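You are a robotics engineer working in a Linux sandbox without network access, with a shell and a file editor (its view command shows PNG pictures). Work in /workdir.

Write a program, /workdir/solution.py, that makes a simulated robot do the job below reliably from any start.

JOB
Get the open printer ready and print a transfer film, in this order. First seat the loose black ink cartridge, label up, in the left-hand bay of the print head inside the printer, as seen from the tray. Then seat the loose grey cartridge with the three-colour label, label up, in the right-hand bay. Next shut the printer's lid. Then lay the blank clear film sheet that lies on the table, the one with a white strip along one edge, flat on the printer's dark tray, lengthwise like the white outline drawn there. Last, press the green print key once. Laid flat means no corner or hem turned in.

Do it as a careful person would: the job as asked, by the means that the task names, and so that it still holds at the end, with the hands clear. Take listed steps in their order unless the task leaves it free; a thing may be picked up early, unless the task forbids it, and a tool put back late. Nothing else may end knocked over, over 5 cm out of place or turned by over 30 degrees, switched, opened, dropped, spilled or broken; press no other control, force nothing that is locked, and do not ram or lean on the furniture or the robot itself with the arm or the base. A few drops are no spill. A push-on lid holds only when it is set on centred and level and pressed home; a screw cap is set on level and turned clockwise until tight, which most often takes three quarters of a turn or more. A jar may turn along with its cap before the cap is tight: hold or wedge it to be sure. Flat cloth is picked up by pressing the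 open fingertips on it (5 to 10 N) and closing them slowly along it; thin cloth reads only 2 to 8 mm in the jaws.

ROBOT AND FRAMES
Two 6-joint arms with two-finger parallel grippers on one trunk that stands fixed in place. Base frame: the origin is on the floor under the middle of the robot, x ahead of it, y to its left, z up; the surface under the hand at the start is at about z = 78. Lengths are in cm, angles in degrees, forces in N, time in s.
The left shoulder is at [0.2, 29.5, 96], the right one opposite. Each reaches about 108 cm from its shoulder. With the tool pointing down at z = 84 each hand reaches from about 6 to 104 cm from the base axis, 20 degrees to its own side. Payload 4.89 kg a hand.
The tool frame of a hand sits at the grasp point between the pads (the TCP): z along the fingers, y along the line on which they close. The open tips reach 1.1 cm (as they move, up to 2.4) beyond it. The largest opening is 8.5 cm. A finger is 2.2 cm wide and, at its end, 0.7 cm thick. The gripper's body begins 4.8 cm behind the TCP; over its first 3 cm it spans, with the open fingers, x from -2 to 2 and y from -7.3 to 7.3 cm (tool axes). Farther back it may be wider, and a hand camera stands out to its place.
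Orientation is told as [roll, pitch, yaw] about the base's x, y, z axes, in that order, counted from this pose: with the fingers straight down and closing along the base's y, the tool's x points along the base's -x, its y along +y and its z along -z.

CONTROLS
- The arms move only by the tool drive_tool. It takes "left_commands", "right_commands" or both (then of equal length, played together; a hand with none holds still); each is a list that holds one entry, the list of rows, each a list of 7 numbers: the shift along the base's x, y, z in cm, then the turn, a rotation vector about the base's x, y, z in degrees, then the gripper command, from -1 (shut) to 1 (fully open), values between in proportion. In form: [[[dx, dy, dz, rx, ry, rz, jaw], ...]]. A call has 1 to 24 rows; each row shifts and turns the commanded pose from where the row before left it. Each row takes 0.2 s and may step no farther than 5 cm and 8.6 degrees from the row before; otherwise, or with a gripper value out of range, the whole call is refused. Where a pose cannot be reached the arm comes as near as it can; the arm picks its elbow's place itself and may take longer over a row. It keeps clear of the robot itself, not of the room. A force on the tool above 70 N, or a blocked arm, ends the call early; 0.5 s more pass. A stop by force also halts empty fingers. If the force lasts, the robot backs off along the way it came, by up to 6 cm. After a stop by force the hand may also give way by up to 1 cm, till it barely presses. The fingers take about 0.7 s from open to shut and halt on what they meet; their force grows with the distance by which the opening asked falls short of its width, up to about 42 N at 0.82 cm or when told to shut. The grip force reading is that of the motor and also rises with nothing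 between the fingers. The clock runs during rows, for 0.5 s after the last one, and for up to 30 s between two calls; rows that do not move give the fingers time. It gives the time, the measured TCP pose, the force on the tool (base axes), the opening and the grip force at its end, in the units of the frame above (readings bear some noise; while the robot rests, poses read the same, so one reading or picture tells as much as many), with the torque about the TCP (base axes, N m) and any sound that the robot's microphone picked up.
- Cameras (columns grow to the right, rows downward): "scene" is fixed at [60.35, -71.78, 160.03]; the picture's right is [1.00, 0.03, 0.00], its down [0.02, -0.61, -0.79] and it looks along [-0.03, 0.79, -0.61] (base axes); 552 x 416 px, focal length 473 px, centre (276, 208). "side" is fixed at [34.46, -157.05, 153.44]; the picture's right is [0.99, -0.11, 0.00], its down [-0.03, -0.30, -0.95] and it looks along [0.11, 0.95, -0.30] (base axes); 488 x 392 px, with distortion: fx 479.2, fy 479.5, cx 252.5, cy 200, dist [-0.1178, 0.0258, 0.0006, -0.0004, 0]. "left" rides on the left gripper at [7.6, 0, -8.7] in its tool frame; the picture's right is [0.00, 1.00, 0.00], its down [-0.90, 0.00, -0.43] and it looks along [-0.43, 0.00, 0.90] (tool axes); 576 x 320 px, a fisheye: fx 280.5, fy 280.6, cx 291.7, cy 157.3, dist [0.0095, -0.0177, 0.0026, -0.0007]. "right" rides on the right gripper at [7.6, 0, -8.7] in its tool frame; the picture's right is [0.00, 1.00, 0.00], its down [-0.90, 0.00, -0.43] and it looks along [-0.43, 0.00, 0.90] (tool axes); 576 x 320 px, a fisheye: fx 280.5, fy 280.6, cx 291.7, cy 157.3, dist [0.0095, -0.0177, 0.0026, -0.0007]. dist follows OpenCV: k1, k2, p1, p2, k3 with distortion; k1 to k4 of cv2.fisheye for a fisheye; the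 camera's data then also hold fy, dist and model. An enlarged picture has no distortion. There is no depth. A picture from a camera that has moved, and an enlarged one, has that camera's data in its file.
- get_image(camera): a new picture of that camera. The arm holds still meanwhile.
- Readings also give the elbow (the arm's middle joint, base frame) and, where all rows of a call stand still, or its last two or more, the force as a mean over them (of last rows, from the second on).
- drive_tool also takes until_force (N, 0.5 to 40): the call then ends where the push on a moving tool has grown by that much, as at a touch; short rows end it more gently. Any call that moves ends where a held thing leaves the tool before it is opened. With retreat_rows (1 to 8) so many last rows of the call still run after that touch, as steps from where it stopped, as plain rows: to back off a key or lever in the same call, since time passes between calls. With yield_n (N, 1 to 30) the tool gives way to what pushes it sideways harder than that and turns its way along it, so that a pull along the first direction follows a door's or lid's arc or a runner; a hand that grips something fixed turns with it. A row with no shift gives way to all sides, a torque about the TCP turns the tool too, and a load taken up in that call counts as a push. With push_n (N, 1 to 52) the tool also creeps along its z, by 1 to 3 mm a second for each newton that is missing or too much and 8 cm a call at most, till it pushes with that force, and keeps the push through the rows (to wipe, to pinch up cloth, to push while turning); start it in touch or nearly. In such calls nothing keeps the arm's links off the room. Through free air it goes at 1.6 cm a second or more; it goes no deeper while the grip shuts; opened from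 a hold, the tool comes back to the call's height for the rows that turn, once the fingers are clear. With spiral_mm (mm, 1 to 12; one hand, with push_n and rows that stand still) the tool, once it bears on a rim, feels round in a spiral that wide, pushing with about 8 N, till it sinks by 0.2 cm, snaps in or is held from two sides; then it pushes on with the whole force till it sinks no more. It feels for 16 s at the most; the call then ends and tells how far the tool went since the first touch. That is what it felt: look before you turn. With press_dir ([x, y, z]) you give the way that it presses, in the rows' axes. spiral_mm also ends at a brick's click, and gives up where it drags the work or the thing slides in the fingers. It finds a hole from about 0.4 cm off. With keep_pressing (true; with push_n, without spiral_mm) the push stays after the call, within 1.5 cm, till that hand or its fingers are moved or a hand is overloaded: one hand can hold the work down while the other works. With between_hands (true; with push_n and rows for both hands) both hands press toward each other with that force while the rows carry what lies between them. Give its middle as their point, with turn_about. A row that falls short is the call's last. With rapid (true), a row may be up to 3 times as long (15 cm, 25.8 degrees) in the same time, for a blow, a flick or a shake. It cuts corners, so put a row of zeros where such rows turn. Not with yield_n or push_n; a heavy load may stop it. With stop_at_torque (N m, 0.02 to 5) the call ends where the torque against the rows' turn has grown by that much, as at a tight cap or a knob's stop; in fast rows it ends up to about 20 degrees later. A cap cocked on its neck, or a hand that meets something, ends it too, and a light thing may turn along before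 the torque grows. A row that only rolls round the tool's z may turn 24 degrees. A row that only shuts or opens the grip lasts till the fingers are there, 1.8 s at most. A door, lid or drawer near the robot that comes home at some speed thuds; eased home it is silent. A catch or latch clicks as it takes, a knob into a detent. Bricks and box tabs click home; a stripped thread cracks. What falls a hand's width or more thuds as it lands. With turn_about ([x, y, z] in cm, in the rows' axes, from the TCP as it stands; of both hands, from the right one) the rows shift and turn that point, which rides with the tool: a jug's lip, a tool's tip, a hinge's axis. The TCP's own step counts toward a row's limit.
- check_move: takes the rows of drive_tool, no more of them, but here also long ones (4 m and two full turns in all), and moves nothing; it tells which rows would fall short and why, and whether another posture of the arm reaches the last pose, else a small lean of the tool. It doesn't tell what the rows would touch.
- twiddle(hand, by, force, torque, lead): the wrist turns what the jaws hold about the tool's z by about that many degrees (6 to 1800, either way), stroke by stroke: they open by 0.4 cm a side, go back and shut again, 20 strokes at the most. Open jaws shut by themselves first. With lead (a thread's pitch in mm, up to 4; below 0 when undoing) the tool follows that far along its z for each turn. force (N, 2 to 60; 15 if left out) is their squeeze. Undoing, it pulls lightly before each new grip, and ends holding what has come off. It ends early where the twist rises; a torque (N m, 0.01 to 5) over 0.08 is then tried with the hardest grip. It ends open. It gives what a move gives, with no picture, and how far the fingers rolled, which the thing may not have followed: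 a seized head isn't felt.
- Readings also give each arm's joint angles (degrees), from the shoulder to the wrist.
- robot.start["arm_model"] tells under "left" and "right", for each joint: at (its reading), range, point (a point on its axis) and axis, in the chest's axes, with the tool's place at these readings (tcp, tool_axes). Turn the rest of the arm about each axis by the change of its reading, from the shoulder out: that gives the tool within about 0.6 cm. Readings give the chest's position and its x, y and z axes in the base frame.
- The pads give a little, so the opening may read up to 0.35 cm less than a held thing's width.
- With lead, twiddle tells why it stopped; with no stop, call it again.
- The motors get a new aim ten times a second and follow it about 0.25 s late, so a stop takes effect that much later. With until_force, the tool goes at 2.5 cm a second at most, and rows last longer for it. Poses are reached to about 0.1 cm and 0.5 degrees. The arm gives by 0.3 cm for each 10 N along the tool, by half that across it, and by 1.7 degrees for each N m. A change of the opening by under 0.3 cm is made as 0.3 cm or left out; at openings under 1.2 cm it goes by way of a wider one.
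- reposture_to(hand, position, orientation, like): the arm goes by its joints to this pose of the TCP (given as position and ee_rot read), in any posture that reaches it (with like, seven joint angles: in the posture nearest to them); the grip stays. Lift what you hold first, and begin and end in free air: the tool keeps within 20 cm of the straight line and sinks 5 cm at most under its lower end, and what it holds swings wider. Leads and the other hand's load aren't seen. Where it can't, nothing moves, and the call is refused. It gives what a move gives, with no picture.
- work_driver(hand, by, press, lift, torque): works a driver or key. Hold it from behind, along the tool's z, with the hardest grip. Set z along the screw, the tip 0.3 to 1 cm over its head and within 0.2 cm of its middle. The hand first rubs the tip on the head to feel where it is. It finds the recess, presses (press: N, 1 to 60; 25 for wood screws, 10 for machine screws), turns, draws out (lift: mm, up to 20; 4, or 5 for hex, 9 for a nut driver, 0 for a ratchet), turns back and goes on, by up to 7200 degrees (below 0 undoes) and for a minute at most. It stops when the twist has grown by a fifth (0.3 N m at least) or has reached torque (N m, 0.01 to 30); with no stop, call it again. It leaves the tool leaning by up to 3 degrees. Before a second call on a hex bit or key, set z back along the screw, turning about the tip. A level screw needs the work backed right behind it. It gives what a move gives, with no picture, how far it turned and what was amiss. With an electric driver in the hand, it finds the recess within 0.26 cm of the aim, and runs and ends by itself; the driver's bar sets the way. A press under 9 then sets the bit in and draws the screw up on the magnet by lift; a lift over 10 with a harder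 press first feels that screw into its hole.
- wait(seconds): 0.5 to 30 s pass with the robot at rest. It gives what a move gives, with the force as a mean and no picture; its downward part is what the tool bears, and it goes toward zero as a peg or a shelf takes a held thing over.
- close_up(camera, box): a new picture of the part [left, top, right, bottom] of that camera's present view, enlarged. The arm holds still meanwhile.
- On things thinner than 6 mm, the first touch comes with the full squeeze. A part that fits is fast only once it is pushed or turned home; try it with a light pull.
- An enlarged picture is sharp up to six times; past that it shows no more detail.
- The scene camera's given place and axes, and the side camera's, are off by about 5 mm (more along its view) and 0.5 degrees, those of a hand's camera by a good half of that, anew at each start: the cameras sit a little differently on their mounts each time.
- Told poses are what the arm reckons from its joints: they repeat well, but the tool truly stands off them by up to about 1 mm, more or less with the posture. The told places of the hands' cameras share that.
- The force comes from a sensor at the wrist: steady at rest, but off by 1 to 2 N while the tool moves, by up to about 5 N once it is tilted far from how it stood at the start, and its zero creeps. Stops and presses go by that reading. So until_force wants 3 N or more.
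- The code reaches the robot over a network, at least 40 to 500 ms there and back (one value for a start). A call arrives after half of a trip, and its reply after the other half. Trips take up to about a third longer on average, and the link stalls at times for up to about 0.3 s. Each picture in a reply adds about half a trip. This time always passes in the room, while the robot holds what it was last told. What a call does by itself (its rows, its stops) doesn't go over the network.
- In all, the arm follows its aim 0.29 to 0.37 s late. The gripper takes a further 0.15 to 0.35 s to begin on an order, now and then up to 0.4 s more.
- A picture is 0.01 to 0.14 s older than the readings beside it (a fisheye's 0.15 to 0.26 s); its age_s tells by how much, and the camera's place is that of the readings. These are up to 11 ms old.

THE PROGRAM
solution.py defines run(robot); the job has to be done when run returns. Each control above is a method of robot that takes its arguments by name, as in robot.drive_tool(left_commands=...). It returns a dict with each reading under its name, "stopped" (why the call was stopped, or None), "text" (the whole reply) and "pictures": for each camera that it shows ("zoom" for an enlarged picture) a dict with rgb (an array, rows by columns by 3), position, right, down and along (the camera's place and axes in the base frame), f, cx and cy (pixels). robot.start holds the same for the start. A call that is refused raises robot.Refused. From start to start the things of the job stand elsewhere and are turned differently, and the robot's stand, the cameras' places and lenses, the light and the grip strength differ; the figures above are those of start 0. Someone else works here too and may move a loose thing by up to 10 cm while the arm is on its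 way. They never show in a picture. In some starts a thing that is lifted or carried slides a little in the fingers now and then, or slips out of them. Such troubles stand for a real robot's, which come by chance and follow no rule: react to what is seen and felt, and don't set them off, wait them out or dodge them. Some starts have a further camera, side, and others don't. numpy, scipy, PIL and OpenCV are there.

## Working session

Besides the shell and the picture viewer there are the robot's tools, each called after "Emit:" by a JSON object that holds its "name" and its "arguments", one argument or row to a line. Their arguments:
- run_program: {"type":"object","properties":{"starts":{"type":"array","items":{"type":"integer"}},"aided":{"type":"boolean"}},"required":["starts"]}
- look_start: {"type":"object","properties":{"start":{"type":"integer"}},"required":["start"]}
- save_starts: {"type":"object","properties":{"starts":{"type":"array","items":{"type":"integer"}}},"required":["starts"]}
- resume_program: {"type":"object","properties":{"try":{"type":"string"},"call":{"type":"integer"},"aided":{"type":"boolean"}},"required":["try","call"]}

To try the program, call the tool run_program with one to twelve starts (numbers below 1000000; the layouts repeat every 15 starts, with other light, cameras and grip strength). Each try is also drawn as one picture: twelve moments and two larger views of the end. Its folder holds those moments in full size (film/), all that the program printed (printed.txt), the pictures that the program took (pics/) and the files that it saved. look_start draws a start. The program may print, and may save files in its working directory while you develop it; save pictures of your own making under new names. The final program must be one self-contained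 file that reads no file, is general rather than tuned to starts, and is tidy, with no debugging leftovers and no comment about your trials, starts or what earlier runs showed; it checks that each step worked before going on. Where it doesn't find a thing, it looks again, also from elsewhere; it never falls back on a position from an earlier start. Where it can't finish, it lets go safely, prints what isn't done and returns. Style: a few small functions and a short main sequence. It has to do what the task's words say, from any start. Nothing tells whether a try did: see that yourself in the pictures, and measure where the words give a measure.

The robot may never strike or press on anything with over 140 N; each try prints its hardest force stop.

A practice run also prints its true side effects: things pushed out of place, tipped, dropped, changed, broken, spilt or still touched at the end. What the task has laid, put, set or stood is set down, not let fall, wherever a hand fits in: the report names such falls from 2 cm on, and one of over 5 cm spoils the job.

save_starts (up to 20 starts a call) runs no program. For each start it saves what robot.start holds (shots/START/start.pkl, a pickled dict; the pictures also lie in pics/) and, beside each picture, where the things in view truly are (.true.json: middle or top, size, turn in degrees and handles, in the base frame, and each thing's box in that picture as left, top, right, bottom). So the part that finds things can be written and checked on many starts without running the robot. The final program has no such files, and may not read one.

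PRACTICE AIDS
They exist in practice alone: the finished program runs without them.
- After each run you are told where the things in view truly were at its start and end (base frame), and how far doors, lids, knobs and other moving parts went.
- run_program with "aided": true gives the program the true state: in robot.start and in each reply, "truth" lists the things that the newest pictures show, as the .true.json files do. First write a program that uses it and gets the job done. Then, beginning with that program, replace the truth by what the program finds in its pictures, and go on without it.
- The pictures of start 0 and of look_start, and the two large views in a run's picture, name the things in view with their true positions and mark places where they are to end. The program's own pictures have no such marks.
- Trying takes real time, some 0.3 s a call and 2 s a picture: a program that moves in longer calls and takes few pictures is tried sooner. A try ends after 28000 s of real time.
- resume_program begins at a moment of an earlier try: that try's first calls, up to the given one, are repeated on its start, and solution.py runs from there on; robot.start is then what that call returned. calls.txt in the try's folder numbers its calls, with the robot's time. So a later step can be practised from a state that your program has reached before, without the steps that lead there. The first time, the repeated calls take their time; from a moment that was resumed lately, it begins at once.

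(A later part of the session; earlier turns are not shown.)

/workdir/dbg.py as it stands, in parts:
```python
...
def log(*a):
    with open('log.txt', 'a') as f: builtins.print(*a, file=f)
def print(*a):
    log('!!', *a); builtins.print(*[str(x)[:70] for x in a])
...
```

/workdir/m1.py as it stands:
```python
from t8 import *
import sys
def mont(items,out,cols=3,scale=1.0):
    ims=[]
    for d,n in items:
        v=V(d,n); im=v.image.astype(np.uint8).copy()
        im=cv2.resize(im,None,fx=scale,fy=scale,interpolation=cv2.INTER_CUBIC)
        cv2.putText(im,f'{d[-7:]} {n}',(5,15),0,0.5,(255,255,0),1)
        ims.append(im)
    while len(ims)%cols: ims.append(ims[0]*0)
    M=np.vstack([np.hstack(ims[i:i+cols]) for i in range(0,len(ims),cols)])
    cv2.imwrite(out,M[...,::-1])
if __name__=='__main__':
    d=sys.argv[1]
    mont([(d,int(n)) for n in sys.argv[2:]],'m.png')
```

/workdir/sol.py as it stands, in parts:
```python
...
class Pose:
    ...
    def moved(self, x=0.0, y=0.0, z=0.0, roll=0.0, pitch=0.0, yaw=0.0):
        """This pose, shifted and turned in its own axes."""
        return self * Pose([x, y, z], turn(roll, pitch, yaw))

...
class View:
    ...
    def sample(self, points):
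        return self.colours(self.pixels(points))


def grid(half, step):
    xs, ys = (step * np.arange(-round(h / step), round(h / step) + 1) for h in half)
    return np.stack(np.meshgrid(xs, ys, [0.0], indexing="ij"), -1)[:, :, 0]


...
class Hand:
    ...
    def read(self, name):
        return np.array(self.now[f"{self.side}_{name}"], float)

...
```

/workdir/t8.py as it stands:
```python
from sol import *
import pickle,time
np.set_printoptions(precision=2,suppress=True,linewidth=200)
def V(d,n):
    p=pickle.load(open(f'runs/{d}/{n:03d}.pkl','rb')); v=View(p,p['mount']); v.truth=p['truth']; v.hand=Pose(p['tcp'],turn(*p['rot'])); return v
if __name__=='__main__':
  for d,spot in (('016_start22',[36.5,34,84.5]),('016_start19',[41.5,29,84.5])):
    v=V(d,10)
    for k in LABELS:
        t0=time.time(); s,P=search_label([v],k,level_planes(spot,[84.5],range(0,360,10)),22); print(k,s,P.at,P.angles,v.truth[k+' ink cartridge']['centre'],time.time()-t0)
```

```bash
cd /workdir && cat > sd2.py <<'E'
import sys
for d in sys.argv[1:]:
    print('=====',d)
    L=open(d+'/log.txt').read().split('\n')
    for i,l in enumerate(L):
        l=l.replace('/go/toward','/go').replace('stopped in row','STOP').replace('(left hand): ','')
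        if l.startswith(('STATE','FACE')): print(i,l[:100])
        if l.startswith('!!'): print(i,'   ',L[i-1].replace('stopped in row','STOP').replace('(left hand): ','')[:175]); print('     ',l[:60])
E
python3 sd2.py runs/020_start*
```

```text
===== runs/020_start19
20 STATE black [-19.4   26.15  -0.96] 0 [78.0, 83.8]
45 STATE black [-10.3    8.25   0.94] 90 [81.5, 84.1]
64 FACE 0.5223199 [58.1  7.1 84.1] [ 0.  0. 92.] (5.8, 4.6, 2.6)
89 STATE black [-7.9   6.35  2.54] 180 [81.5, 87.3]
108 FACE 0.42508456 [60.5  5.2 87.3] [0. 0. 0.] (4.6, 2.6, 5.8)
133 STATE black [-8.    7.45  1.94] 90 [81.5, 86.1]
152 FACE 0.4340152 [60.4  6.3 86.1] [ 0.  0. 88.] (5.8, 2.6, 4.6)
177 STATE black [-8.1   7.45  6.54] 90 [86.1, 90.7]
196 FACE 0.09440091 [60.3  6.3 90.7] [ 0.  0. 88.] (5.8, 2.6, 4.6)
202     stand_up/take/grip t 377.3 [60.32, 6.27, 90.57] [-0.2, -0.1, -92.1] F [-0.4, 0.5, 0.6] w 4.39 j7 -70.7 
      !! mishap the fingers did not close on the cartridge
208 STATE black [-8.1   7.45  6.54] 90 [86.1, 90.7]
227 FACE 0.053875297 [60.3  6.3 90.7] [ 0.  0. 88.] (5.8, 2.6, 4.6)
233     stand_up/take/grip t 426.9 [60.37, 6.28, 90.57] [-0.1, 0.0, -91.9] F [-0.5, 1.2, 0.0] w 4.39 j7 -70.5 
      !! mishap the fingers did not close on the cartridge
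239 STATE colour [-21.1   44.85  -0.96] 0 [78.0, 83.8]
264 STATE colour [-21.1   44.85  -0.96] 0 [78.0, 83.8]
273       fit find_standing [47.52 45.18 85.88] [ 0.    0.   89.61] share 0.33 
      !! mishap no label
279 STATE colour [-21.1   44.85  -0.96] 0 [78.0, 83.8]
288       fit find_standing [47.58 45.34 85.11] [ 0.    0.   88.61] share 0.30 
      !! mishap no label
===== runs/020_start22
20 STATE black [-25.21  30.85  -0.56] 0 [78.0, 83.8]
45 STATE black [-1.01 -0.45  2.34] 90 [81.5, 86.1]
64 FACE 0.32230893 [62.6  3.5 86.1] [ 0.  0. 84.] (5.8, 2.6, 4.6)
73     stand_up/go/toward t 110.7 [60.93, 4.26, 90.15] [0.0, -0.1, -55.0] F [0.5, -0.3, 0.2] w 0.0 j7 -32.1 STOP 10 the held thing left the tool; the commanded pose is now the measur
      !! mishap the hand was stopped: STOP 10 the held thing left 
79 STATE black [-2.11  0.05  2.34] 90 [81.5, 86.1]
98 FACE 0.33258772 [61.5  4.  86.1] [  0.   0. 108.] (5.8, 2.6, 4.6)
107     stand_up/go/toward t 160.0 [57.98, 5.76, 90.13] [0.1, 0.0, 23.6] F [0.2, -0.6, -0.3] w 0.0 j7 46.3 STOP 22 the held thing left the tool; the commanded pose is now the measured
      !! mishap the hand was stopped: STOP 22 the held thing left 
113 STATE colour [-33.21  20.25  -0.56] 0 [78.0, 83.8]
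132     go/toward t 191.3 [30.34, 24.19, 91.4] [0.0, -0.3, 32.3] F [0.2, -0.3, -0.8] w 0.0 j7 42.4 STOP 5 the held thing left the tool; the commanded pose is now the measured one
      !! mishap the hand was stopped: STOP 5 the held thing left t
138 STATE colour [-32.71  19.75  -0.56] 0 [78.0, 83.8]
163 STATE colour [-29.91  13.45  -2.16] 90 [78.0, 80.6]
182 FACE 0.8069627 [33.7 17.4 80.6] [  0.   0. 140.] (5.8, 4.6, 2.6)
207 STATE colour [-8.01  5.95  2.94] 0 [81.5, 87.3]
232 STATE colour [-22.31  18.45  -2.16] 90 [78.0, 80.6]
251 FACE 0.9097255 [41.3 22.4 80.6] [  0.   0. 104.] (5.8, 4.6, 2.6)
260     stand_up/go/toward t 386.7 [43.88, 19.61, 88.15] [0.1, 0.0, -46.9] F [-0.6, 0.1, -0.1] w 0.76 j7 -34.1 STOP 7 the held thing left the tool; the commanded pose is now the measu
      !! mishap the hand was stopped: STOP 7 the held thing left t
266 STATE colour [-29.01  15.95  -2.16] 90 [78.0, 80.6]
285 FACE 0.80665225 [34.6 19.9 80.6] [  0.   0. 104.] (5.8, 4.6, 2.6)
310 STATE colour [-7.91  5.95  2.94] 0 [81.5, 87.3]
335 STATE colour [-26.11  22.05  -2.16] 90 [78.0, 80.6]
354 FACE 0.92150825 [37.5 26.  80.6] [ 0.  0. 24.] (5.8, 4.6, 2.6)
379 STATE colour [-8.01  5.75  2.94] 180 [81.5, 87.3]
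398 FACE 0.72591287 [55.6  9.7 87.3] [0. 0. 0.] (4.6, 2.6, 5.8)
423 STATE colour [-7.91  7.75  2.34] 90 [81.5, 86.1]
442 FACE 0.7305453 [55.7 11.7 86.1] [ 0.  0. 88.] (5.8, 2.6, 4.6)
448     stand_up/take/grip t 700.2 [55.64, 11.78, 86.07] [0.0, 0.0, -92.0] F [-0.1, -0.5, 0.3] w 4.35 j7 -74.1 
      !! mishap the fingers did not close on the cartridge
454 STATE colour [-7.71 -1.75  2.34] 90 [81.5, 86.1]
473 FACE 0.75044936 [55.9  2.2 86.1] [ 0.  0. 88.] (5.8, 2.6, 4.6)
477     stand_up/take/touch/toward t 740.5 [55.94, 2.22, 88.3] [0.0, 0.0, -91.9] F [0.3, -0.3, 1.3] w 4.44 j7 -65.4 STOP 5 the force on the tool changed by as much as was asked; the c
      !! mishap the fingers met something on their way down
===== runs/020_start30
20 STATE black [-21.49  20.12  -0.63] 0 [78.0, 83.8]
45 STATE black [-26.79  24.52  -1.23] 90 [78.0, 82.6]
64 FACE 0.5294272 [36.8 23.4 82.6] [ 0.  0. 76.] (5.8, 2.6, 4.6)
89 STATE black [-8.09  7.02  2.87] 0 [81.5, 87.3]
108     go/toward t 186.7 [55.62, 5.71, 94.99] [-0.1, -0.1, 90.0] F [0.5, -0.2, 0.1] w 0.0 j7 113.6 STOP 5 the held thing left the tool; the commanded pose is now the measured one
      !! mishap the hand was stopped: STOP 5 the held thing left t
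114 STATE black [-8.69  6.62  2.87] 0 [81.5, 87.3]
139 STATE black [-13.49   6.62   1.47] 87 [81.5, 84.5]
158 FACE 0.5404359 [50.1  5.5 84.5] [  0.   0. 152.] (5.8, 4.6, 2.6)
183 STATE black [-8.09  6.12  2.87] 0 [81.5, 87.3]
208 STATE black [-19.79  22.42  -2.23] 90 [78.0, 80.6]
227 FACE 0.54757816 [43.8 21.3 80.6] [  0.   0. 144.] (5.8, 4.6, 2.6)
252 STATE black [-8.09  6.02  2.87] 0 [81.5, 87.3]
277 STATE black [-25.29  32.12  -2.23] 90 [78.0, 80.6]
296 FACE 0.5188567 [38.3 31.  80.6] [  0.   0. 124.] (5.8, 4.6, 2.6)
321 STATE black [-8.09  6.02  2.87] 0 [81.5, 87.3]
346 STATE black [ 7.31 -5.38  1.27] 90 [81.5, 84.1]
365 FACE 0.35552332 [70.9 -6.5 84.1] [ 0.  0. 36.] (5.8, 4.6, 2.6)
390 STATE black [-7.99  6.12  2.87] 0 [81.5, 87.3]
417 STATE colour [-34.39  31.02  -0.63] 0 [78.0, 83.8]
442 STATE colour [-32.89  25.52  -2.23] 90 [78.0, 80.6]
461 FACE 0.8742693 [30.7 24.4 80.6] [  0.   0. 172.] (5.8, 4.6, 2.6)
480     stand_up/go/toward t 847.1 [55.63, 3.55, 90.13] [0.2, -34.0, 89.6] F [0.3, -0.5, -0.6] w 1.56 j7 130.5 STOP 21 the held thing left the tool; the commanded pose is now the meas
      !! mishap the hand was stopped: STOP 21 the held thing left 
486 STATE colour [-7.89  4.82  2.87] 0 [81.5, 87.3]
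506     go/toward t 892.5 [68.16, 4.99, 92.56] [-19.9, -3.2, -56.7] F [-0.7, -1.1, -0.1] w 0.0 j7 -44.6 STOP 24 the held thing left the tool; the commanded pose is now the measured on
      !! mishap the hand was stopped: STOP 24 the held thing left 
===== runs/020_start31
20 STATE black [-23.97  28.49  -0.63] 0 [78.0, 83.8]
45 STATE black [4.83 4.29 1.27] 90 [81.5, 84.1]
64 FACE 0.6118784 [68.2  3.1 84.1] [ 0.  0. 80.] (5.8, 4.6, 2.6)
89 STATE black [-7.97  6.09  2.87] 0 [81.5, 87.3]
114 STATE black [-27.57  34.99  -2.23] 90 [78.0, 80.6]
133 FACE 0.56687665 [35.8 33.8 80.6] [  0.   0. 172.] (5.8, 4.6, 2.6)
158 STATE black [-7.97  6.09  2.87] 0 [81.5, 87.3]
183 STATE black [-24.37   9.59  -2.23] 90 [78.0, 80.6]
202 FACE 0.4773108 [39.   8.4 80.6] [ 0.  0. 60.] (5.8, 4.6, 2.6)
227 STATE black [-7.97  6.09  2.87] 0 [81.5, 87.3]
252 STATE black [-22.87  34.49  -2.23] 90 [78.0, 80.6]
271 FACE 0.55237406 [40.5 33.3 80.6] [ 0.  0. 28.] (5.8, 4.6, 2.6)
296 STATE black [-7.97  5.99  2.87] 0 [81.5, 87.3]
321 STATE black [-26.57  11.29  -2.23] 90 [78.0, 80.6]
340 FACE 0.4954245 [36.8 10.1 80.6] [  0.   0. 140.] (5.8, 4.6, 2.6)
365 STATE black [-7.97  6.09  2.87] 0 [81.5, 87.3]
392 STATE colour [-32.67  27.49  -0.63] 0 [78.0, 83.8]
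417 STATE colour [7.33 4.19 1.27] 90 [81.5, 84.1]
436 FACE 0.9346711 [70.7  3.  84.1] [  0.   0. 128.] (5.8, 4.6, 2.6)
442     stand_up/go/toward t 916.5 [70.69, 3.06, 87.57] [0.3, 0.3, -52.2] F [0.6, 0.3, 0.1] w 2.41 j7 -31.2 STOP 8 the held thing left the tool; the commanded pose is now the measured
      !! mishap the hand was stopped: STOP 8 the held thing left t
448 STATE colour [7.73 4.09 1.27] 90 [81.5, 84.1]
467 FACE 0.9037275 [71.1  2.9 84.1] [  0.   0. 128.] (5.8, 4.6, 2.6)
476     stand_up/go/toward t 982.8 [55.31, 1.92, 88.17] [-0.2, -0.1, 89.4] F [0.8, 0.3, 0.1] w 2.67 j7 116.4 STOP 8 the held thing left the tool; the commanded pose is now the measure
      !! mishap the hand was stopped: STOP 8 the held thing left t
```

```bash
cd /workdir && sed -n '152,180p;239,265p' runs/020_start19/log.txt | cut -c1-210; sed -n '398,455p' runs/020_start22/log.txt | grep -v "look_round\|five" | cut -c1-210
```

```text
  PIC 41 five ('black ', [60.4, 6.3, 83.8], 0.0, 90) ('colour', [47.3, 43.7, 80.9], 173.0, 0) ('blank ', [35.0, -1.0, 78.0], None, None)
FACE 0.4340152 [60.4  6.3 86.1] [ 0.  0. 88.] (5.8, 2.6, 4.6)
stand_up/take/go/toward t 280.5 [60.36, 6.32, 97.94] [0.1, 0.0, -92.0] F [0.2, 1.1, -0.8] w 4.55 j7 -70.5 
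stand_up/take/go/toward t 281.9 [60.45, 6.32, 89.6] [0.1, 0.1, -92.0] F [0.0, -0.1, 0.2] w 4.55 j7 -70.6 
stand_up/take/touch/toward t 284.8 [60.29, 6.23, 85.95] [0.1, 0.1, -92.0] F [1.1, -0.2, -0.2] w 4.55 j7 -70.5 
stand_up/take/grip t 287.2 [60.29, 6.24, 85.96] [0.1, 0.0, -92.0] F [1.2, -0.5, -0.1] w 2.6 j7 -70.5 
stand_up/go/toward t 290.1 [60.35, 6.27, 90.52] [0.1, 0.1, -92.0] F [0.4, 0.4, -0.8] w 2.6 j7 -70.5 
  PIC 42 stand_up ('black ', [60.3, 6.3, 88.4], -2.0, 90) ('colour', [47.3, 43.7, 80.9], 173.0, 0) ('blank ', [35.0, -1.0, 78.0], None, None)
  search stand_up 0.26 [60.25  9.18 88.72] [  45.    -89.86 -137.  ] 0.0s
stand_up/go/toward t 301.6 [60.3, 1.77, 90.53] [0.2, -0.2, 90.0] F [0.1, 0.2, -0.9] w 2.6 j7 115.2 
stand_up/set_down/go/toward t 302.7 [60.36, 1.93, 89.37] [-0.4, 0.1, 90.0] F [-0.1, 0.4, -0.7] w 2.6 j7 115.0 
stand_up/set_down/touch/toward t 305.6 [60.43, 1.83, 85.95] [0.1, 0.2, 90.0] F [0.5, 0.7, 1.0] w 2.6 j7 114.9 stopped in row 11 (left hand): the force on the tool changed by as much as was asked; the commanded 
stand_up/set_down/grip t 307.5 [60.43, 1.83, 85.96] [0.1, 0.2, 90.0] F [0.2, 0.4, -0.1] w 4.55 j7 114.9 
stand_up/set_down/go/toward t 309.8 [60.43, 1.83, 95.93] [0.1, 0.2, 90.0] F [-0.2, 0.0, -0.5] w 4.55 j7 114.9 
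stand_up/take/go/toward t 312.3 [60.48, 3.55, 95.97] [0.2, 54.7, 90.2] F [1.1, 0.0, -0.2] w 4.55 j7 99.4 
stand_up/take/go/toward t 313.5 [60.34, 3.62, 90.01] [-0.1, 55.2, 89.9] F [1.3, -0.1, 1.1] w 4.55 j7 99.1 
stand_up/take/touch/toward t 316.2 [60.42, 3.52, 86.43] [0.0, 55.2, 89.9] F [0.7, 1.3, 1.2] w 4.55 j7 99.3 
stand_up/take/grip t 318.6 [60.45, 3.47, 86.45] [0.1, 54.9, 89.7] F [1.4, -0.1, 1.0] w 2.6 j7 98.9 
stand_up/go/toward t 320.2 [60.41, 3.58, 92.19] [0.1, 54.9, 89.7] F [1.7, 0.0, -0.3] w 2.6 j7 98.7 
stand_up/go/toward t 325.3 [60.39, 3.54, 90.54] [-0.4, -34.8, 89.9] F [-0.5, -0.7, -1.9] w 2.6 j7 128.9 
stand_up/set_down/go/toward t 326.4 [60.39, 3.55, 89.52] [-0.2, -35.3, 90.4] F [-0.6, -0.4, -1.8] w 2.6 j7 129.6 
stand_up/set_down/touch/toward t 329.5 [60.44, 3.58, 86.05] [0.0, -34.8, 89.8] F [-0.7, -0.5, 0.0] w 2.6 j7 128.8 stopped in row 11 (left hand): the force on the tool changed by as much as was asked; the comman
stand_up/set_down/grip t 330.9 [60.43, 3.59, 86.05] [0.0, -34.8, 89.8] F [-1.0, -0.5, -1.3] w 4.55 j7 128.8 
stand_up/set_down/go/toward t 333.2 [60.41, 3.58, 96.02] [0.0, -34.7, 89.8] F [-1.5, -0.9, -1.9] w 4.55 j7 128.8 
look/toward t 337.9 [60.81, 1.92, 117.88] [-0.1, 4.8, -0.2] F [0.1, 0.3, -0.1] w 4.55 j7 23.8 
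  PIC 43 
STATE black [-8.1   7.45  6.54] 90 [86.1, 90.7]
SET far black 44
five/look_round/look/toward t 340.8 [64.02, 8.2, 113.9] [17.7, 5.2, 0.1] F [-0.1, -0.1, 0.1] w 4.55 j7 24.6 
  PIC 61 
STATE colour [-21.1   44.85  -0.96] 0 [78.0, 83.8]
look_round/look/toward t 440.3 [51.28, 38.42, 99.88] [17.9, 10.2, -0.1] F [-1.1, 0.6, -0.4] w 8.51 j7 -3.0 
  PIC 62 look_round
look_round/look/toward t 443.8 [51.26, 49.07, 99.83] [-17.9, 10.0, 0.2] F [0.6, 0.0, -0.2] w 8.51 j7 -31.3 
  PIC 63 look_round
look_round/look/toward t 446.9 [51.33, 43.68, 100.72] [-0.1, 9.9, -0.3] F [0.0, 0.4, -1.1] w 8.51 j7 -17.7 
  PIC 64 look_round
  search find_standing/search_label 0.79 [47.27 43.5  83.8 ] [   0.    0. -100.] 1.3s
  fit find_standing [47.3  43.54 83.81] [  0.     0.   -97.13] share 1.00 
grasp/go/toward t 453.8 [47.35, 43.56, 95.39] [-0.3, 0.4, -97.0] F [0.2, -0.5, 0.3] w 6.05 j7 -117.8 
grasp/look/toward t 455.3 [47.32, 43.53, 89.51] [-0.1, -0.1, -97.1] F [0.4, 0.2, 0.2] w 6.05 j7 -118.2 
  PIC 65 grasp
  search grasp/search_label 0.86 [47.17 43.36 83.81] [  0.     0.   -97.13] 0.0s
  fit grasp [47.15 43.4  83.81] [  0.     0.   -96.79] share 1.00 
grasp/take/go/toward t 458.5 [47.16, 43.36, 89.52] [-0.1, -0.1, -97.1] F [0.2, 0.6, -0.1] w 4.44 j7 -118.0 
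grasp/take/go/toward t 459.6 [47.17, 43.39, 87.01] [0.4, 0.1, -96.6] F [-0.3, 0.6, -0.6] w 4.44 j7 -117.6 
grasp/take/touch/toward t 462.3 [47.15, 43.39, 83.48] [-0.1, -0.1, -96.6] F [0.2, -0.4, -0.2] w 4.44 j7 -117.6 
grasp/take/grip t 464.0 [47.14, 43.39, 83.48] [-0.1, -0.1, -96.6] F [-0.2, -0.5, 0.4] w 2.6 j7 -117.6 
go/toward t 465.9 [47.12, 43.41, 91.46] [-0.1, -0.1, -96.6] F [0.9, 0.7, -0.5] w 2.6 j7 -117.6 
go/toward t 471.1 [58.31, 1.43, 92.32] [-6.8, 36.4, -38.8] F [0.1, 0.3, -2.1] w 2.6 j7 -9.9 
grip t 472.8 [58.33, 1.42, 92.33] [-6.5, 36.8, -38.5] F [0.2, 1.1, -1.9] w 8.51 j7 -9.7 
toward t 474.5 [58.4, 1.4, 102.36] [-6.5, 36.6, -38.5] F [-0.8, 0.7, -1.6] w 8.51 j7 -9.7 
DROP colour [-10.     2.55  20.5 ]
look/toward t 477.6 [58.51, 1.4, 123.74] [-0.2, 4.8, 0.1] F [0.3, 0.8, -1.0] w 8.51 j7 25.3 
  PIC 66 
STATE colour [-21.1   44.85  -0.96] 0 [78.0, 83.8]
FACE 0.72591287 [55.6  9.7 87.3] [0. 0. 0.] (4.6, 2.6, 5.8)
stand_up/take/go/toward t 613.5 [55.56, 9.71, 99.18] [-0.1, -0.2, 0.0] F [-0.1, -0.6, -0.1] w 4.35 j7 20.0 
stand_up/take/go/toward t 614.8 [55.61, 9.67, 90.67] [0.2, 0.2, 0.0] F [-0.1, -0.4, 0.2] w 4.35 j7 20.0 
stand_up/take/touch/toward t 617.3 [55.62, 9.7, 87.22] [0.1, 0.2, 0.0] F [0.0, -0.4, -0.2] w 4.35 j7 20.0 
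stand_up/take/grip t 618.6 [55.61, 9.7, 87.23] [0.1, 0.2, 0.0] F [-0.1, -0.4, -0.1] w 2.6 j7 20.0 
stand_up/go/toward t 621.1 [55.56, 9.7, 91.38] [0.1, 0.2, 0.0] F [0.0, -0.2, -0.7] w 2.6 j7 20.0 
  PIC 102 stand_up ('black ', [61.2, 4.6, 83.8], 98.0, 90) ('colour', [55.6, 9.7, 88.6], 90.0, 180) ('blank ', [29.2, 4.3, 78.0], None, None)
  search stand_up 0.57 [53.25  9.6  88.69] [-26.56  89.78 153.43] 0.0s
stand_up/go/toward t 627.2 [55.6, 6.99, 91.37] [-0.2, -0.1, -89.7] F [0.1, -0.2, -0.7] w 2.6 j7 -67.3 
stand_up/set_down/go/toward t 628.1 [55.61, 6.88, 90.17] [0.2, 0.2, -90.2] F [0.3, -0.6, -0.1] w 2.6 j7 -67.5 
stand_up/set_down/touch/toward t 630.7 [55.65, 6.88, 87.22] [0.0, -0.3, -89.8] F [0.1, -0.7, 0.9] w 2.6 j7 -67.4 stopped in row 10 (left hand): the force on the tool changed by as much as was asked; the command
stand_up/set_down/grip t 632.0 [55.65, 6.88, 87.23] [0.0, -0.3, -89.8] F [-0.1, -0.4, 0.3] w 4.56 j7 -67.4 
stand_up/set_down/go/toward t 634.1 [55.62, 6.9, 97.23] [0.0, -0.3, -89.8] F [0.0, -0.6, -0.4] w 4.56 j7 -67.4 
stand_up/take/go/toward t 642.3 [55.63, 7.96, 97.22] [0.1, 55.2, 90.4] F [-0.8, -0.8, 2.4] w 4.56 j7 92.1 
stand_up/take/go/toward t 643.4 [55.53, 8.02, 90.76] [-0.6, 55.0, 89.7] F [-0.3, -1.2, 2.8] w 4.56 j7 91.8 
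stand_up/take/touch/toward t 645.9 [55.63, 8.01, 87.28] [0.5, 54.7, 90.6] F [-0.6, -1.2, 2.6] w 4.56 j7 91.9 
stand_up/take/grip t 647.4 [55.63, 8.01, 87.28] [0.6, 54.7, 90.6] F [-0.6, -0.9, 2.7] w 2.6 j7 91.9 
stand_up/go/toward t 648.9 [55.62, 8.04, 91.8] [0.3, 55.2, 89.9] F [-0.2, -1.2, 1.5] w 2.6 j7 90.9 
stand_up/go/toward t 653.8 [55.61, 8.06, 88.89] [-0.3, -35.1, 89.9] F [0.8, -0.5, -2.2] w 2.6 j7 128.0 
stand_up/set_down/go/toward t 654.7 [55.64, 8.06, 87.83] [-0.4, -35.1, 90.5] F [0.8, 0.0, -2.2] w 2.6 j7 128.5 
stand_up/set_down/touch/toward t 657.1 [55.64, 8.08, 85.26] [0.2, -34.9, 90.2] F [0.7, -0.4, -2.2] w 2.6 j7 128.2 stopped in row 9 (left hand): the force on the tool changed by as much as was asked; the command
stand_up/set_down/grip t 658.6 [55.64, 8.08, 85.26] [0.2, -34.8, 90.2] F [0.8, -0.3, -2.0] w 4.56 j7 128.2 
stand_up/set_down/go/toward t 660.8 [55.61, 8.08, 95.3] [0.2, -34.8, 90.2] F [1.2, -0.4, -2.0] w 4.56 j7 128.2 
look/toward t 665.5 [58.55, 6.83, 118.53] [-0.1, 9.7, -0.4] F [-0.4, -0.4, 0.1] w 4.56 j7 19.5 
  PIC 103  ('black ', [61.2, 4.6, 83.8], 98.0, 90) ('colour', [55.7, 11.7, 83.8], 0.0, 90) ('blank ', [29.2, 4.3, 78.0], None, None)
STATE colour [-7.91  7.75  2.34] 90 [81.5, 86.1]
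SET far colour 104
SET near colour 108
FACE 0.7305453 [55.7 11.7 86.1] [ 0.  0. 88.] (5.8, 2.6, 4.6)
stand_up/take/go/toward t 693.0 [55.81, 11.67, 97.99] [0.1, 0.0, -91.9] F [0.1, -0.6, 0.3] w 4.56 j7 -73.9 
stand_up/take/go/toward t 694.4 [55.67, 11.65, 89.46] [0.0, 0.0, -91.9] F [-0.1, -0.4, 0.2] w 4.56 j7 -73.8 
stand_up/take/touch/toward t 696.9 [55.64, 11.79, 86.07] [0.0, 0.0, -91.9] F [-0.1, -0.6, 0.1] w 4.56 j7 -73.9 
stand_up/take/grip t 698.5 [55.64, 11.78, 86.07] [0.0, 0.0, -92.0] F [-0.2, -0.6, 0.1] w 0.0 j7 -74.1 
stand_up/take/grip t 700.2 [55.64, 11.78, 86.07] [0.0, 0.0, -92.0] F [-0.1, -0.5, 0.3] w 4.35 j7 -74.1 
!! mishap the fingers did not close on the cartridge
back_off/toward t 702.6 [55.63, 11.81, 100.98] [0.1, 0.0, -92.0] F [-0.1, -0.1, -0.3] w 4.35 j7 -74.1 
back_off/grip t 704.5 [55.63, 11.81, 100.97] [0.0, 0.0, -92.1] F [0.0, -0.2, -0.4] w 8.53 j7 -74.1 
back_off/toward t 708.0 [55.7, 8.82, 103.48] [0.1, 0.1, 0.0] F [-0.3, -0.4, -0.3] w 8.53 j7 20.8 
look/toward t 709.5 [58.66, 11.79, 117.32] [-0.3, 9.7, -0.2] F [-0.3, -0.5, 0.3] w 8.53 j7 15.5 
  PIC 112  ('black ', [61.2, 4.6, 83.8], 98.0, 90) ('colour', [55.9, 2.2, 83.8], 0.0, 90) ('blank ', [29.2, 4.3, 78.0], None, None)
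STATE colour [-7.71 -1.75  2.34] 90 [81.5, 86.1]
```

View /workdir/runs/020_start19/film.png

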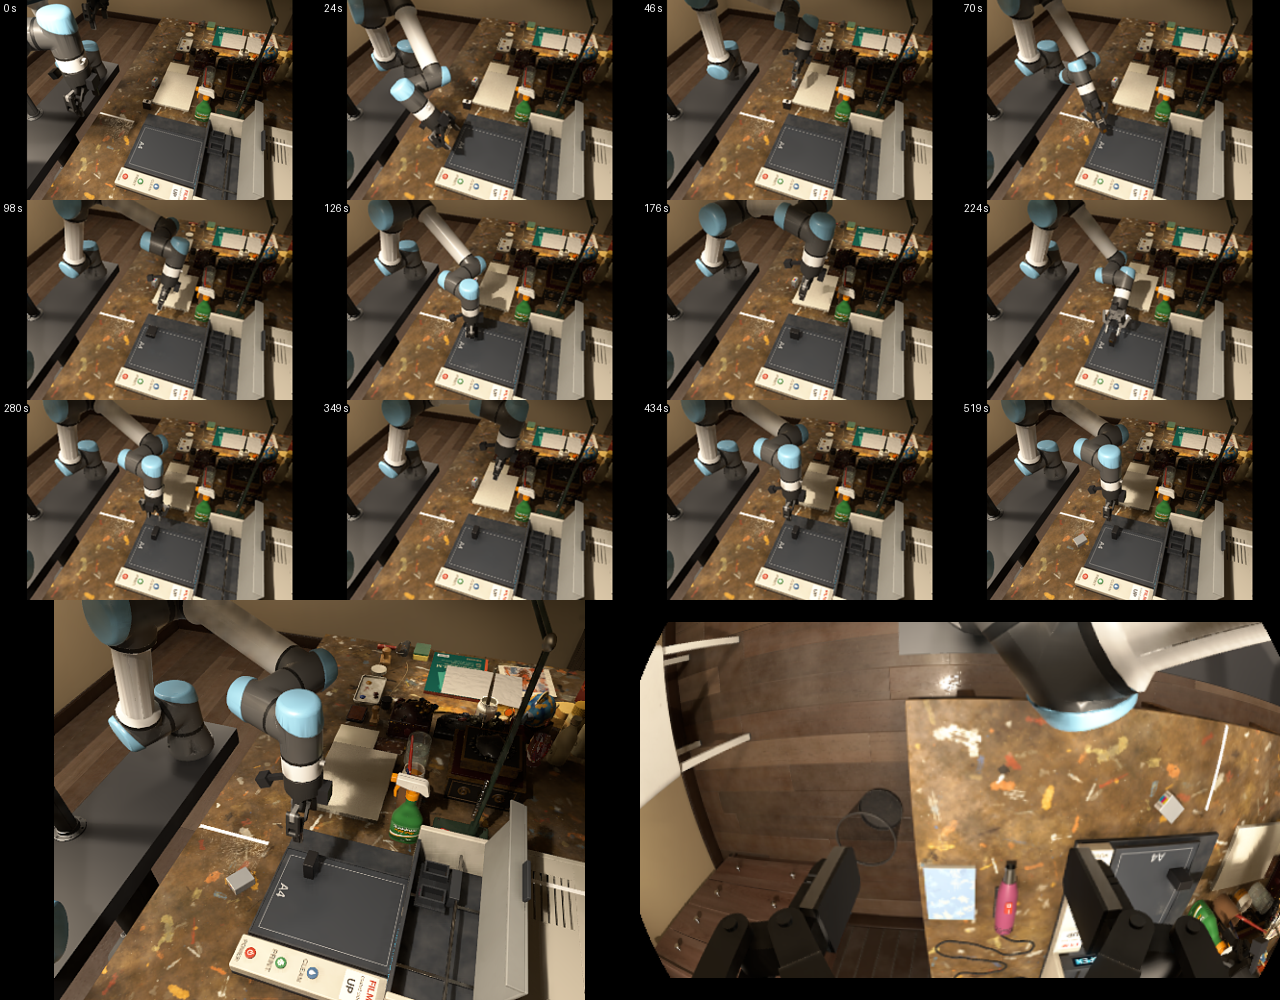

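```bash
cd /workdir && python3 - <<'E'
from m1 import *
import glob,os
items=[]
for d in sorted(glob.glob('runs/020_*')):
    L=open(d+'/log.txt').read().split('\n')
    for i,l in enumerate(L):
        if l.startswith('  search stand_up'):
            n=int(L[i-1].split()[1]); nxt=[x for x in L[i:] if x.startswith(('STATE','!!'))]
            print(d[-7:],n,l.split()[2],nxt[0][:60] if nxt else '')
            items.append((os.path.basename(d),n,l.split()[2]))
ims=[]
for d,n,s in items:
    im=V(d,n).image.astype(np.uint8)[70:300,190:400].copy(); cv2.putText(im,f'{d[-2:]} {n} {s}',(5,15),0,0.5,(255,255,0),1); ims.append(im)
while len(ims)%8: ims.append(ims[0]*0)
cv2.imwrite('m.png',np.vstack([np.hstack(ims[i:i+8]) for i in range(0,len(ims),8)])[...,::-1])
E
```

```text
start19 22 0.26 STATE black [-7.9   6.35  2.54] 180 [81.5, 87.3]
start19 32 0.32 STATE black [-8.    7.45  1.94] 90 [81.5, 86.1]
start19 42 0.26 STATE black [-8.1   7.45  6.54] 90 [86.1, 90.7]
start22 22 0.37 !! mishap the hand was stopped: stopped in row 10 (left hand
start22 32 0.32 !! mishap the hand was stopped: stopped in row 22 (left hand
start22 52 0.48 STATE colour [-8.01  5.95  2.94] 0 [81.5, 87.3]
start22 67 0.30 !! mishap the hand was stopped: stopped in row 7 (left hand)
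start22 77 0.28 STATE colour [-7.91  5.95  2.94] 0 [81.5, 87.3]
start22 92 0.52 STATE colour [-8.01  5.75  2.94] 180 [81.5, 87.3]
start22 102 0.57 STATE colour [-7.91  7.75  2.34] 90 [81.5, 86.1]
start30 22 0.85 STATE black [-8.09  7.02  2.87] 0 [81.5, 87.3]
start30 42 0.66 STATE black [-8.09  6.12  2.87] 0 [81.5, 87.3]
start30 57 0.69 STATE black [-8.09  6.02  2.87] 0 [81.5, 87.3]
start30 72 0.56 STATE black [-8.09  6.02  2.87] 0 [81.5, 87.3]
start30 87 0.66 STATE black [-7.99  6.12  2.87] 0 [81.5, 87.3]
start30 107 0.34 !! mishap the hand was stopped: stopped in row 21 (left hand
start31 22 0.31 STATE black [-7.97  6.09  2.87] 0 [81.5, 87.3]
start31 37 0.75 STATE black [-7.97  6.09  2.87] 0 [81.5, 87.3]
start31 52 0.64 STATE black [-7.97  6.09  2.87] 0 [81.5, 87.3]
start31 67 0.38 STATE black [-7.97  5.99  2.87] 0 [81.5, 87.3]
start31 82 0.40 STATE black [-7.97  6.09  2.87] 0 [81.5, 87.3]
start31 111 0.41 !! mishap the hand was stopped: stopped in row 8 (left hand)
```

View /workdir/m.png

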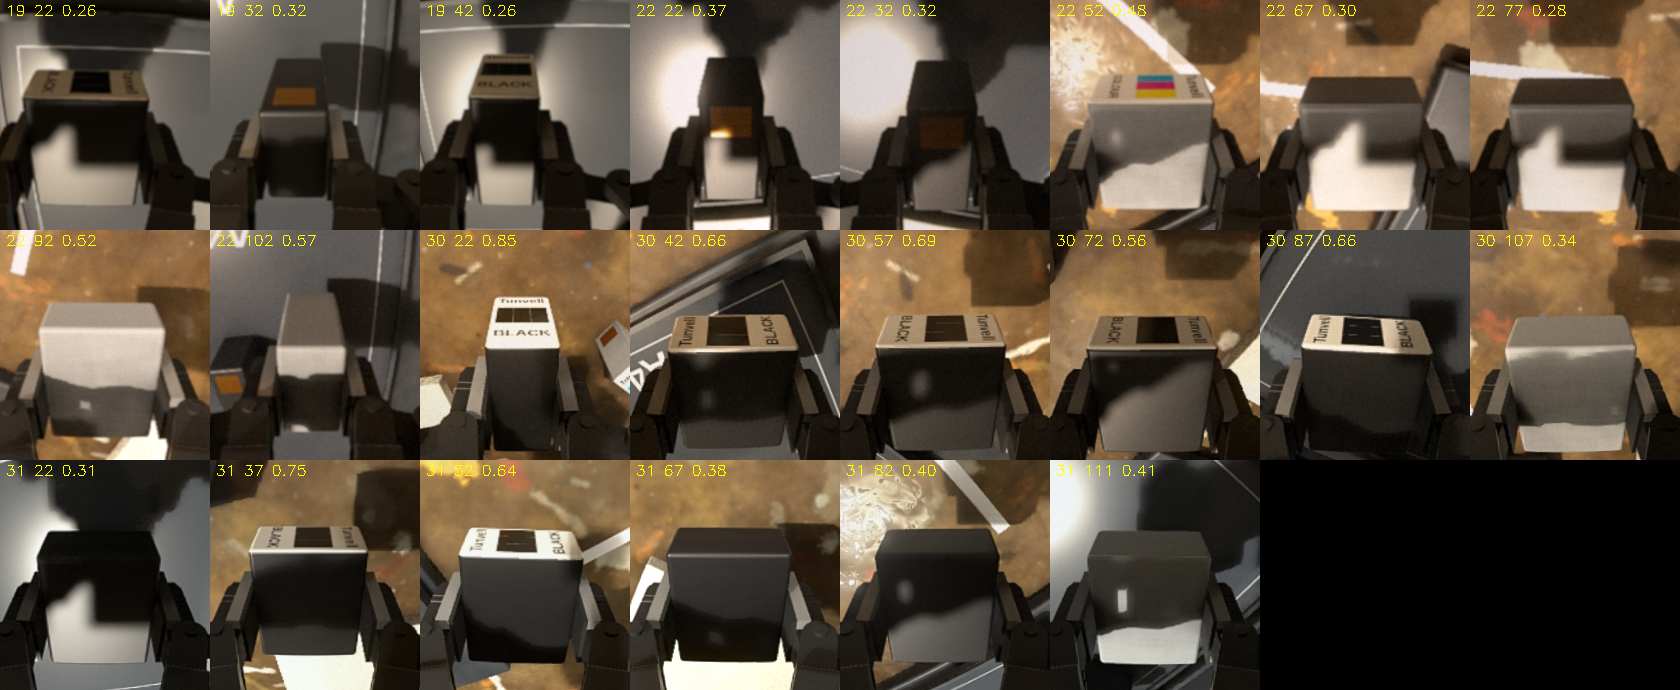

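```bash
cd /workdir && python3 - <<'E'
from m1 import *
import glob,os,re
for d in sorted(glob.glob('runs/020_*')):
    L=open(d+'/log.txt').read().split('\n')
    for i,l in enumerate(L):
        if l.startswith('FACE'): size=eval(l[l.index('('):])
        if l.startswith('  search stand_up'):
            n=int(L[i-1].split()[1]); v=V(os.path.basename(d),n)
            length,width,height=size
            out=[]
            for dx in (-.3,0,.3):
                end=v.hand.moved(-length/2+dx,0,0.1-height/2,pitch=-90)
                out.append(np.log(v.sample(end(grid((height/2-0.8,width/2-0.5),0.1)))+12).std((0,1)).max())
            print(d[-7:],n,size,l.split()[2],np.array(out))
E
```

```text
start19 22 (5.8, 4.6, 2.6) 0.26 [0.69 0.66 0.79]
start19 32 (4.6, 2.6, 5.8) 0.32 [0.28 0.22 0.28]
start19 42 (5.8, 2.6, 4.6) 0.26 [0.65 0.66 0.68]
start22 22 (5.8, 2.6, 4.6) 0.37 [0.34 0.33 0.33]
start22 32 (5.8, 2.6, 4.6) 0.32 [0.41 0.13 0.13]
start22 52 (5.8, 4.6, 2.6) 0.48 [0.38 0.44 0.58]
start22 67 (5.8, 4.6, 2.6) 0.30 [0.39 0.05 0.05]
start22 77 (5.8, 4.6, 2.6) 0.28 [0.66 0.08 0.04]
start22 92 (5.8, 4.6, 2.6) 0.52 [0.03 0.01 0.09]
start22 102 (4.6, 2.6, 5.8) 0.57 [0.07 0.02 0.02]
start30 22 (5.8, 2.6, 4.6) 0.85 [0.81 0.83 0.82]
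start30 42 (5.8, 4.6, 2.6) 0.66 [0.6  0.67 0.63]
start30 57 (5.8, 4.6, 2.6) 0.69 [0.59 0.64 0.66]
start30 72 (5.8, 4.6, 2.6) 0.56 [0.6  0.72 0.7 ]
start30 87 (5.8, 4.6, 2.6) 0.66 [0.74 0.77 0.78]
start30 107 (5.8, 4.6, 2.6) 0.34 [0.13 0.02 0.02]
start31 22 (5.8, 4.6, 2.6) 0.31 [0.83 0.23 0.11]
start31 37 (5.8, 4.6, 2.6) 0.75 [0.62 0.62 0.65]
start31 52 (5.8, 4.6, 2.6) 0.64 [0.77 0.75 0.68]
start31 67 (5.8, 4.6, 2.6) 0.38 [0.04 0.04 0.31]
start31 82 (5.8, 4.6, 2.6) 0.40 [0.21 0.11 0.13]
start31 111 (5.8, 4.6, 2.6) 0.41 [0.43 0.04 0.04]
```

```bash
cd /workdir && python3 - <<'E'
from m1 import *
import glob,os,re
for d in sorted(glob.glob('runs/020_*')):
    L=open(d+'/log.txt').read().split('\n')
    for i,l in enumerate(L):
        if l.startswith('FACE'): size=eval(l[l.index('('):])
        if l.startswith('  search stand_up'):
            n=int(L[i-1].split()[1]); v=V(os.path.basename(d),n)
            length,width,height=size
            out=[];o2=[]
            for dx in (-.4,-.2,0,.2,.4):
                end=v.hand.moved(-length/2+dx,0,0.1-height/2,pitch=-90)
                out.append(np.log(v.sample(end(grid((height/2-1.1,width/2-0.9),0.1)))+12).std((0,1)).max())
            print(d[-7:],n,size,l.split()[2],np.array(out))
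E
```

```text
start19 22 (5.8, 4.6, 2.6) 0.26 [0.63 0.63 0.58 0.82 0.86]
start19 32 (4.6, 2.6, 5.8) 0.32 [0.28 0.13 0.21 0.26 0.3 ]
start19 42 (5.8, 2.6, 4.6) 0.26 [0.38 0.6  0.68 0.69 0.69]
start22 22 (5.8, 2.6, 4.6) 0.37 [0.19 0.17 0.17 0.17 0.17]
start22 32 (5.8, 2.6, 4.6) 0.32 [0.43 0.09 0.08 0.07 0.07]
start22 52 (5.8, 4.6, 2.6) 0.48 [0.4  0.45 0.57 0.49 0.76]
start22 67 (5.8, 4.6, 2.6) 0.30 [0.36 0.05 0.03 0.04 0.03]
start22 77 (5.8, 4.6, 2.6) 0.28 [0.36 0.13 0.05 0.04 0.04]
start22 92 (5.8, 4.6, 2.6) 0.52 [0.01 0.01 0.01 0.01 0.06]
start22 102 (4.6, 2.6, 5.8) 0.57 [0.05 0.03 0.01 0.01 0.01]
start30 22 (5.8, 2.6, 4.6) 0.85 [0.8  0.83 0.81 0.82 0.74]
start30 42 (5.8, 4.6, 2.6) 0.66 [0.53 0.69 0.7  0.71 0.63]
start30 57 (5.8, 4.6, 2.6) 0.69 [0.61 0.66 0.69 0.68 0.69]
start30 72 (5.8, 4.6, 2.6) 0.56 [0.32 0.72 0.75 0.74 0.74]
start30 87 (5.8, 4.6, 2.6) 0.66 [0.77 0.82 0.86 0.83 0.85]
start30 107 (5.8, 4.6, 2.6) 0.34 [0.1  0.02 0.02 0.02 0.01]
start31 22 (5.8, 4.6, 2.6) 0.31 [0.74 0.57 0.12 0.08 0.08]
start31 37 (5.8, 4.6, 2.6) 0.75 [0.66 0.66 0.65 0.68 0.19]
start31 52 (5.8, 4.6, 2.6) 0.64 [0.79 0.8  0.78 0.8  0.59]
start31 67 (5.8, 4.6, 2.6) 0.38 [0.03 0.03 0.03 0.03 0.27]
start31 82 (5.8, 4.6, 2.6) 0.40 [0.15 0.08 0.08 0.08 0.09]
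start31 111 (5.8, 4.6, 2.6) 0.41 [0.54 0.05 0.03 0.03 0.03]
```

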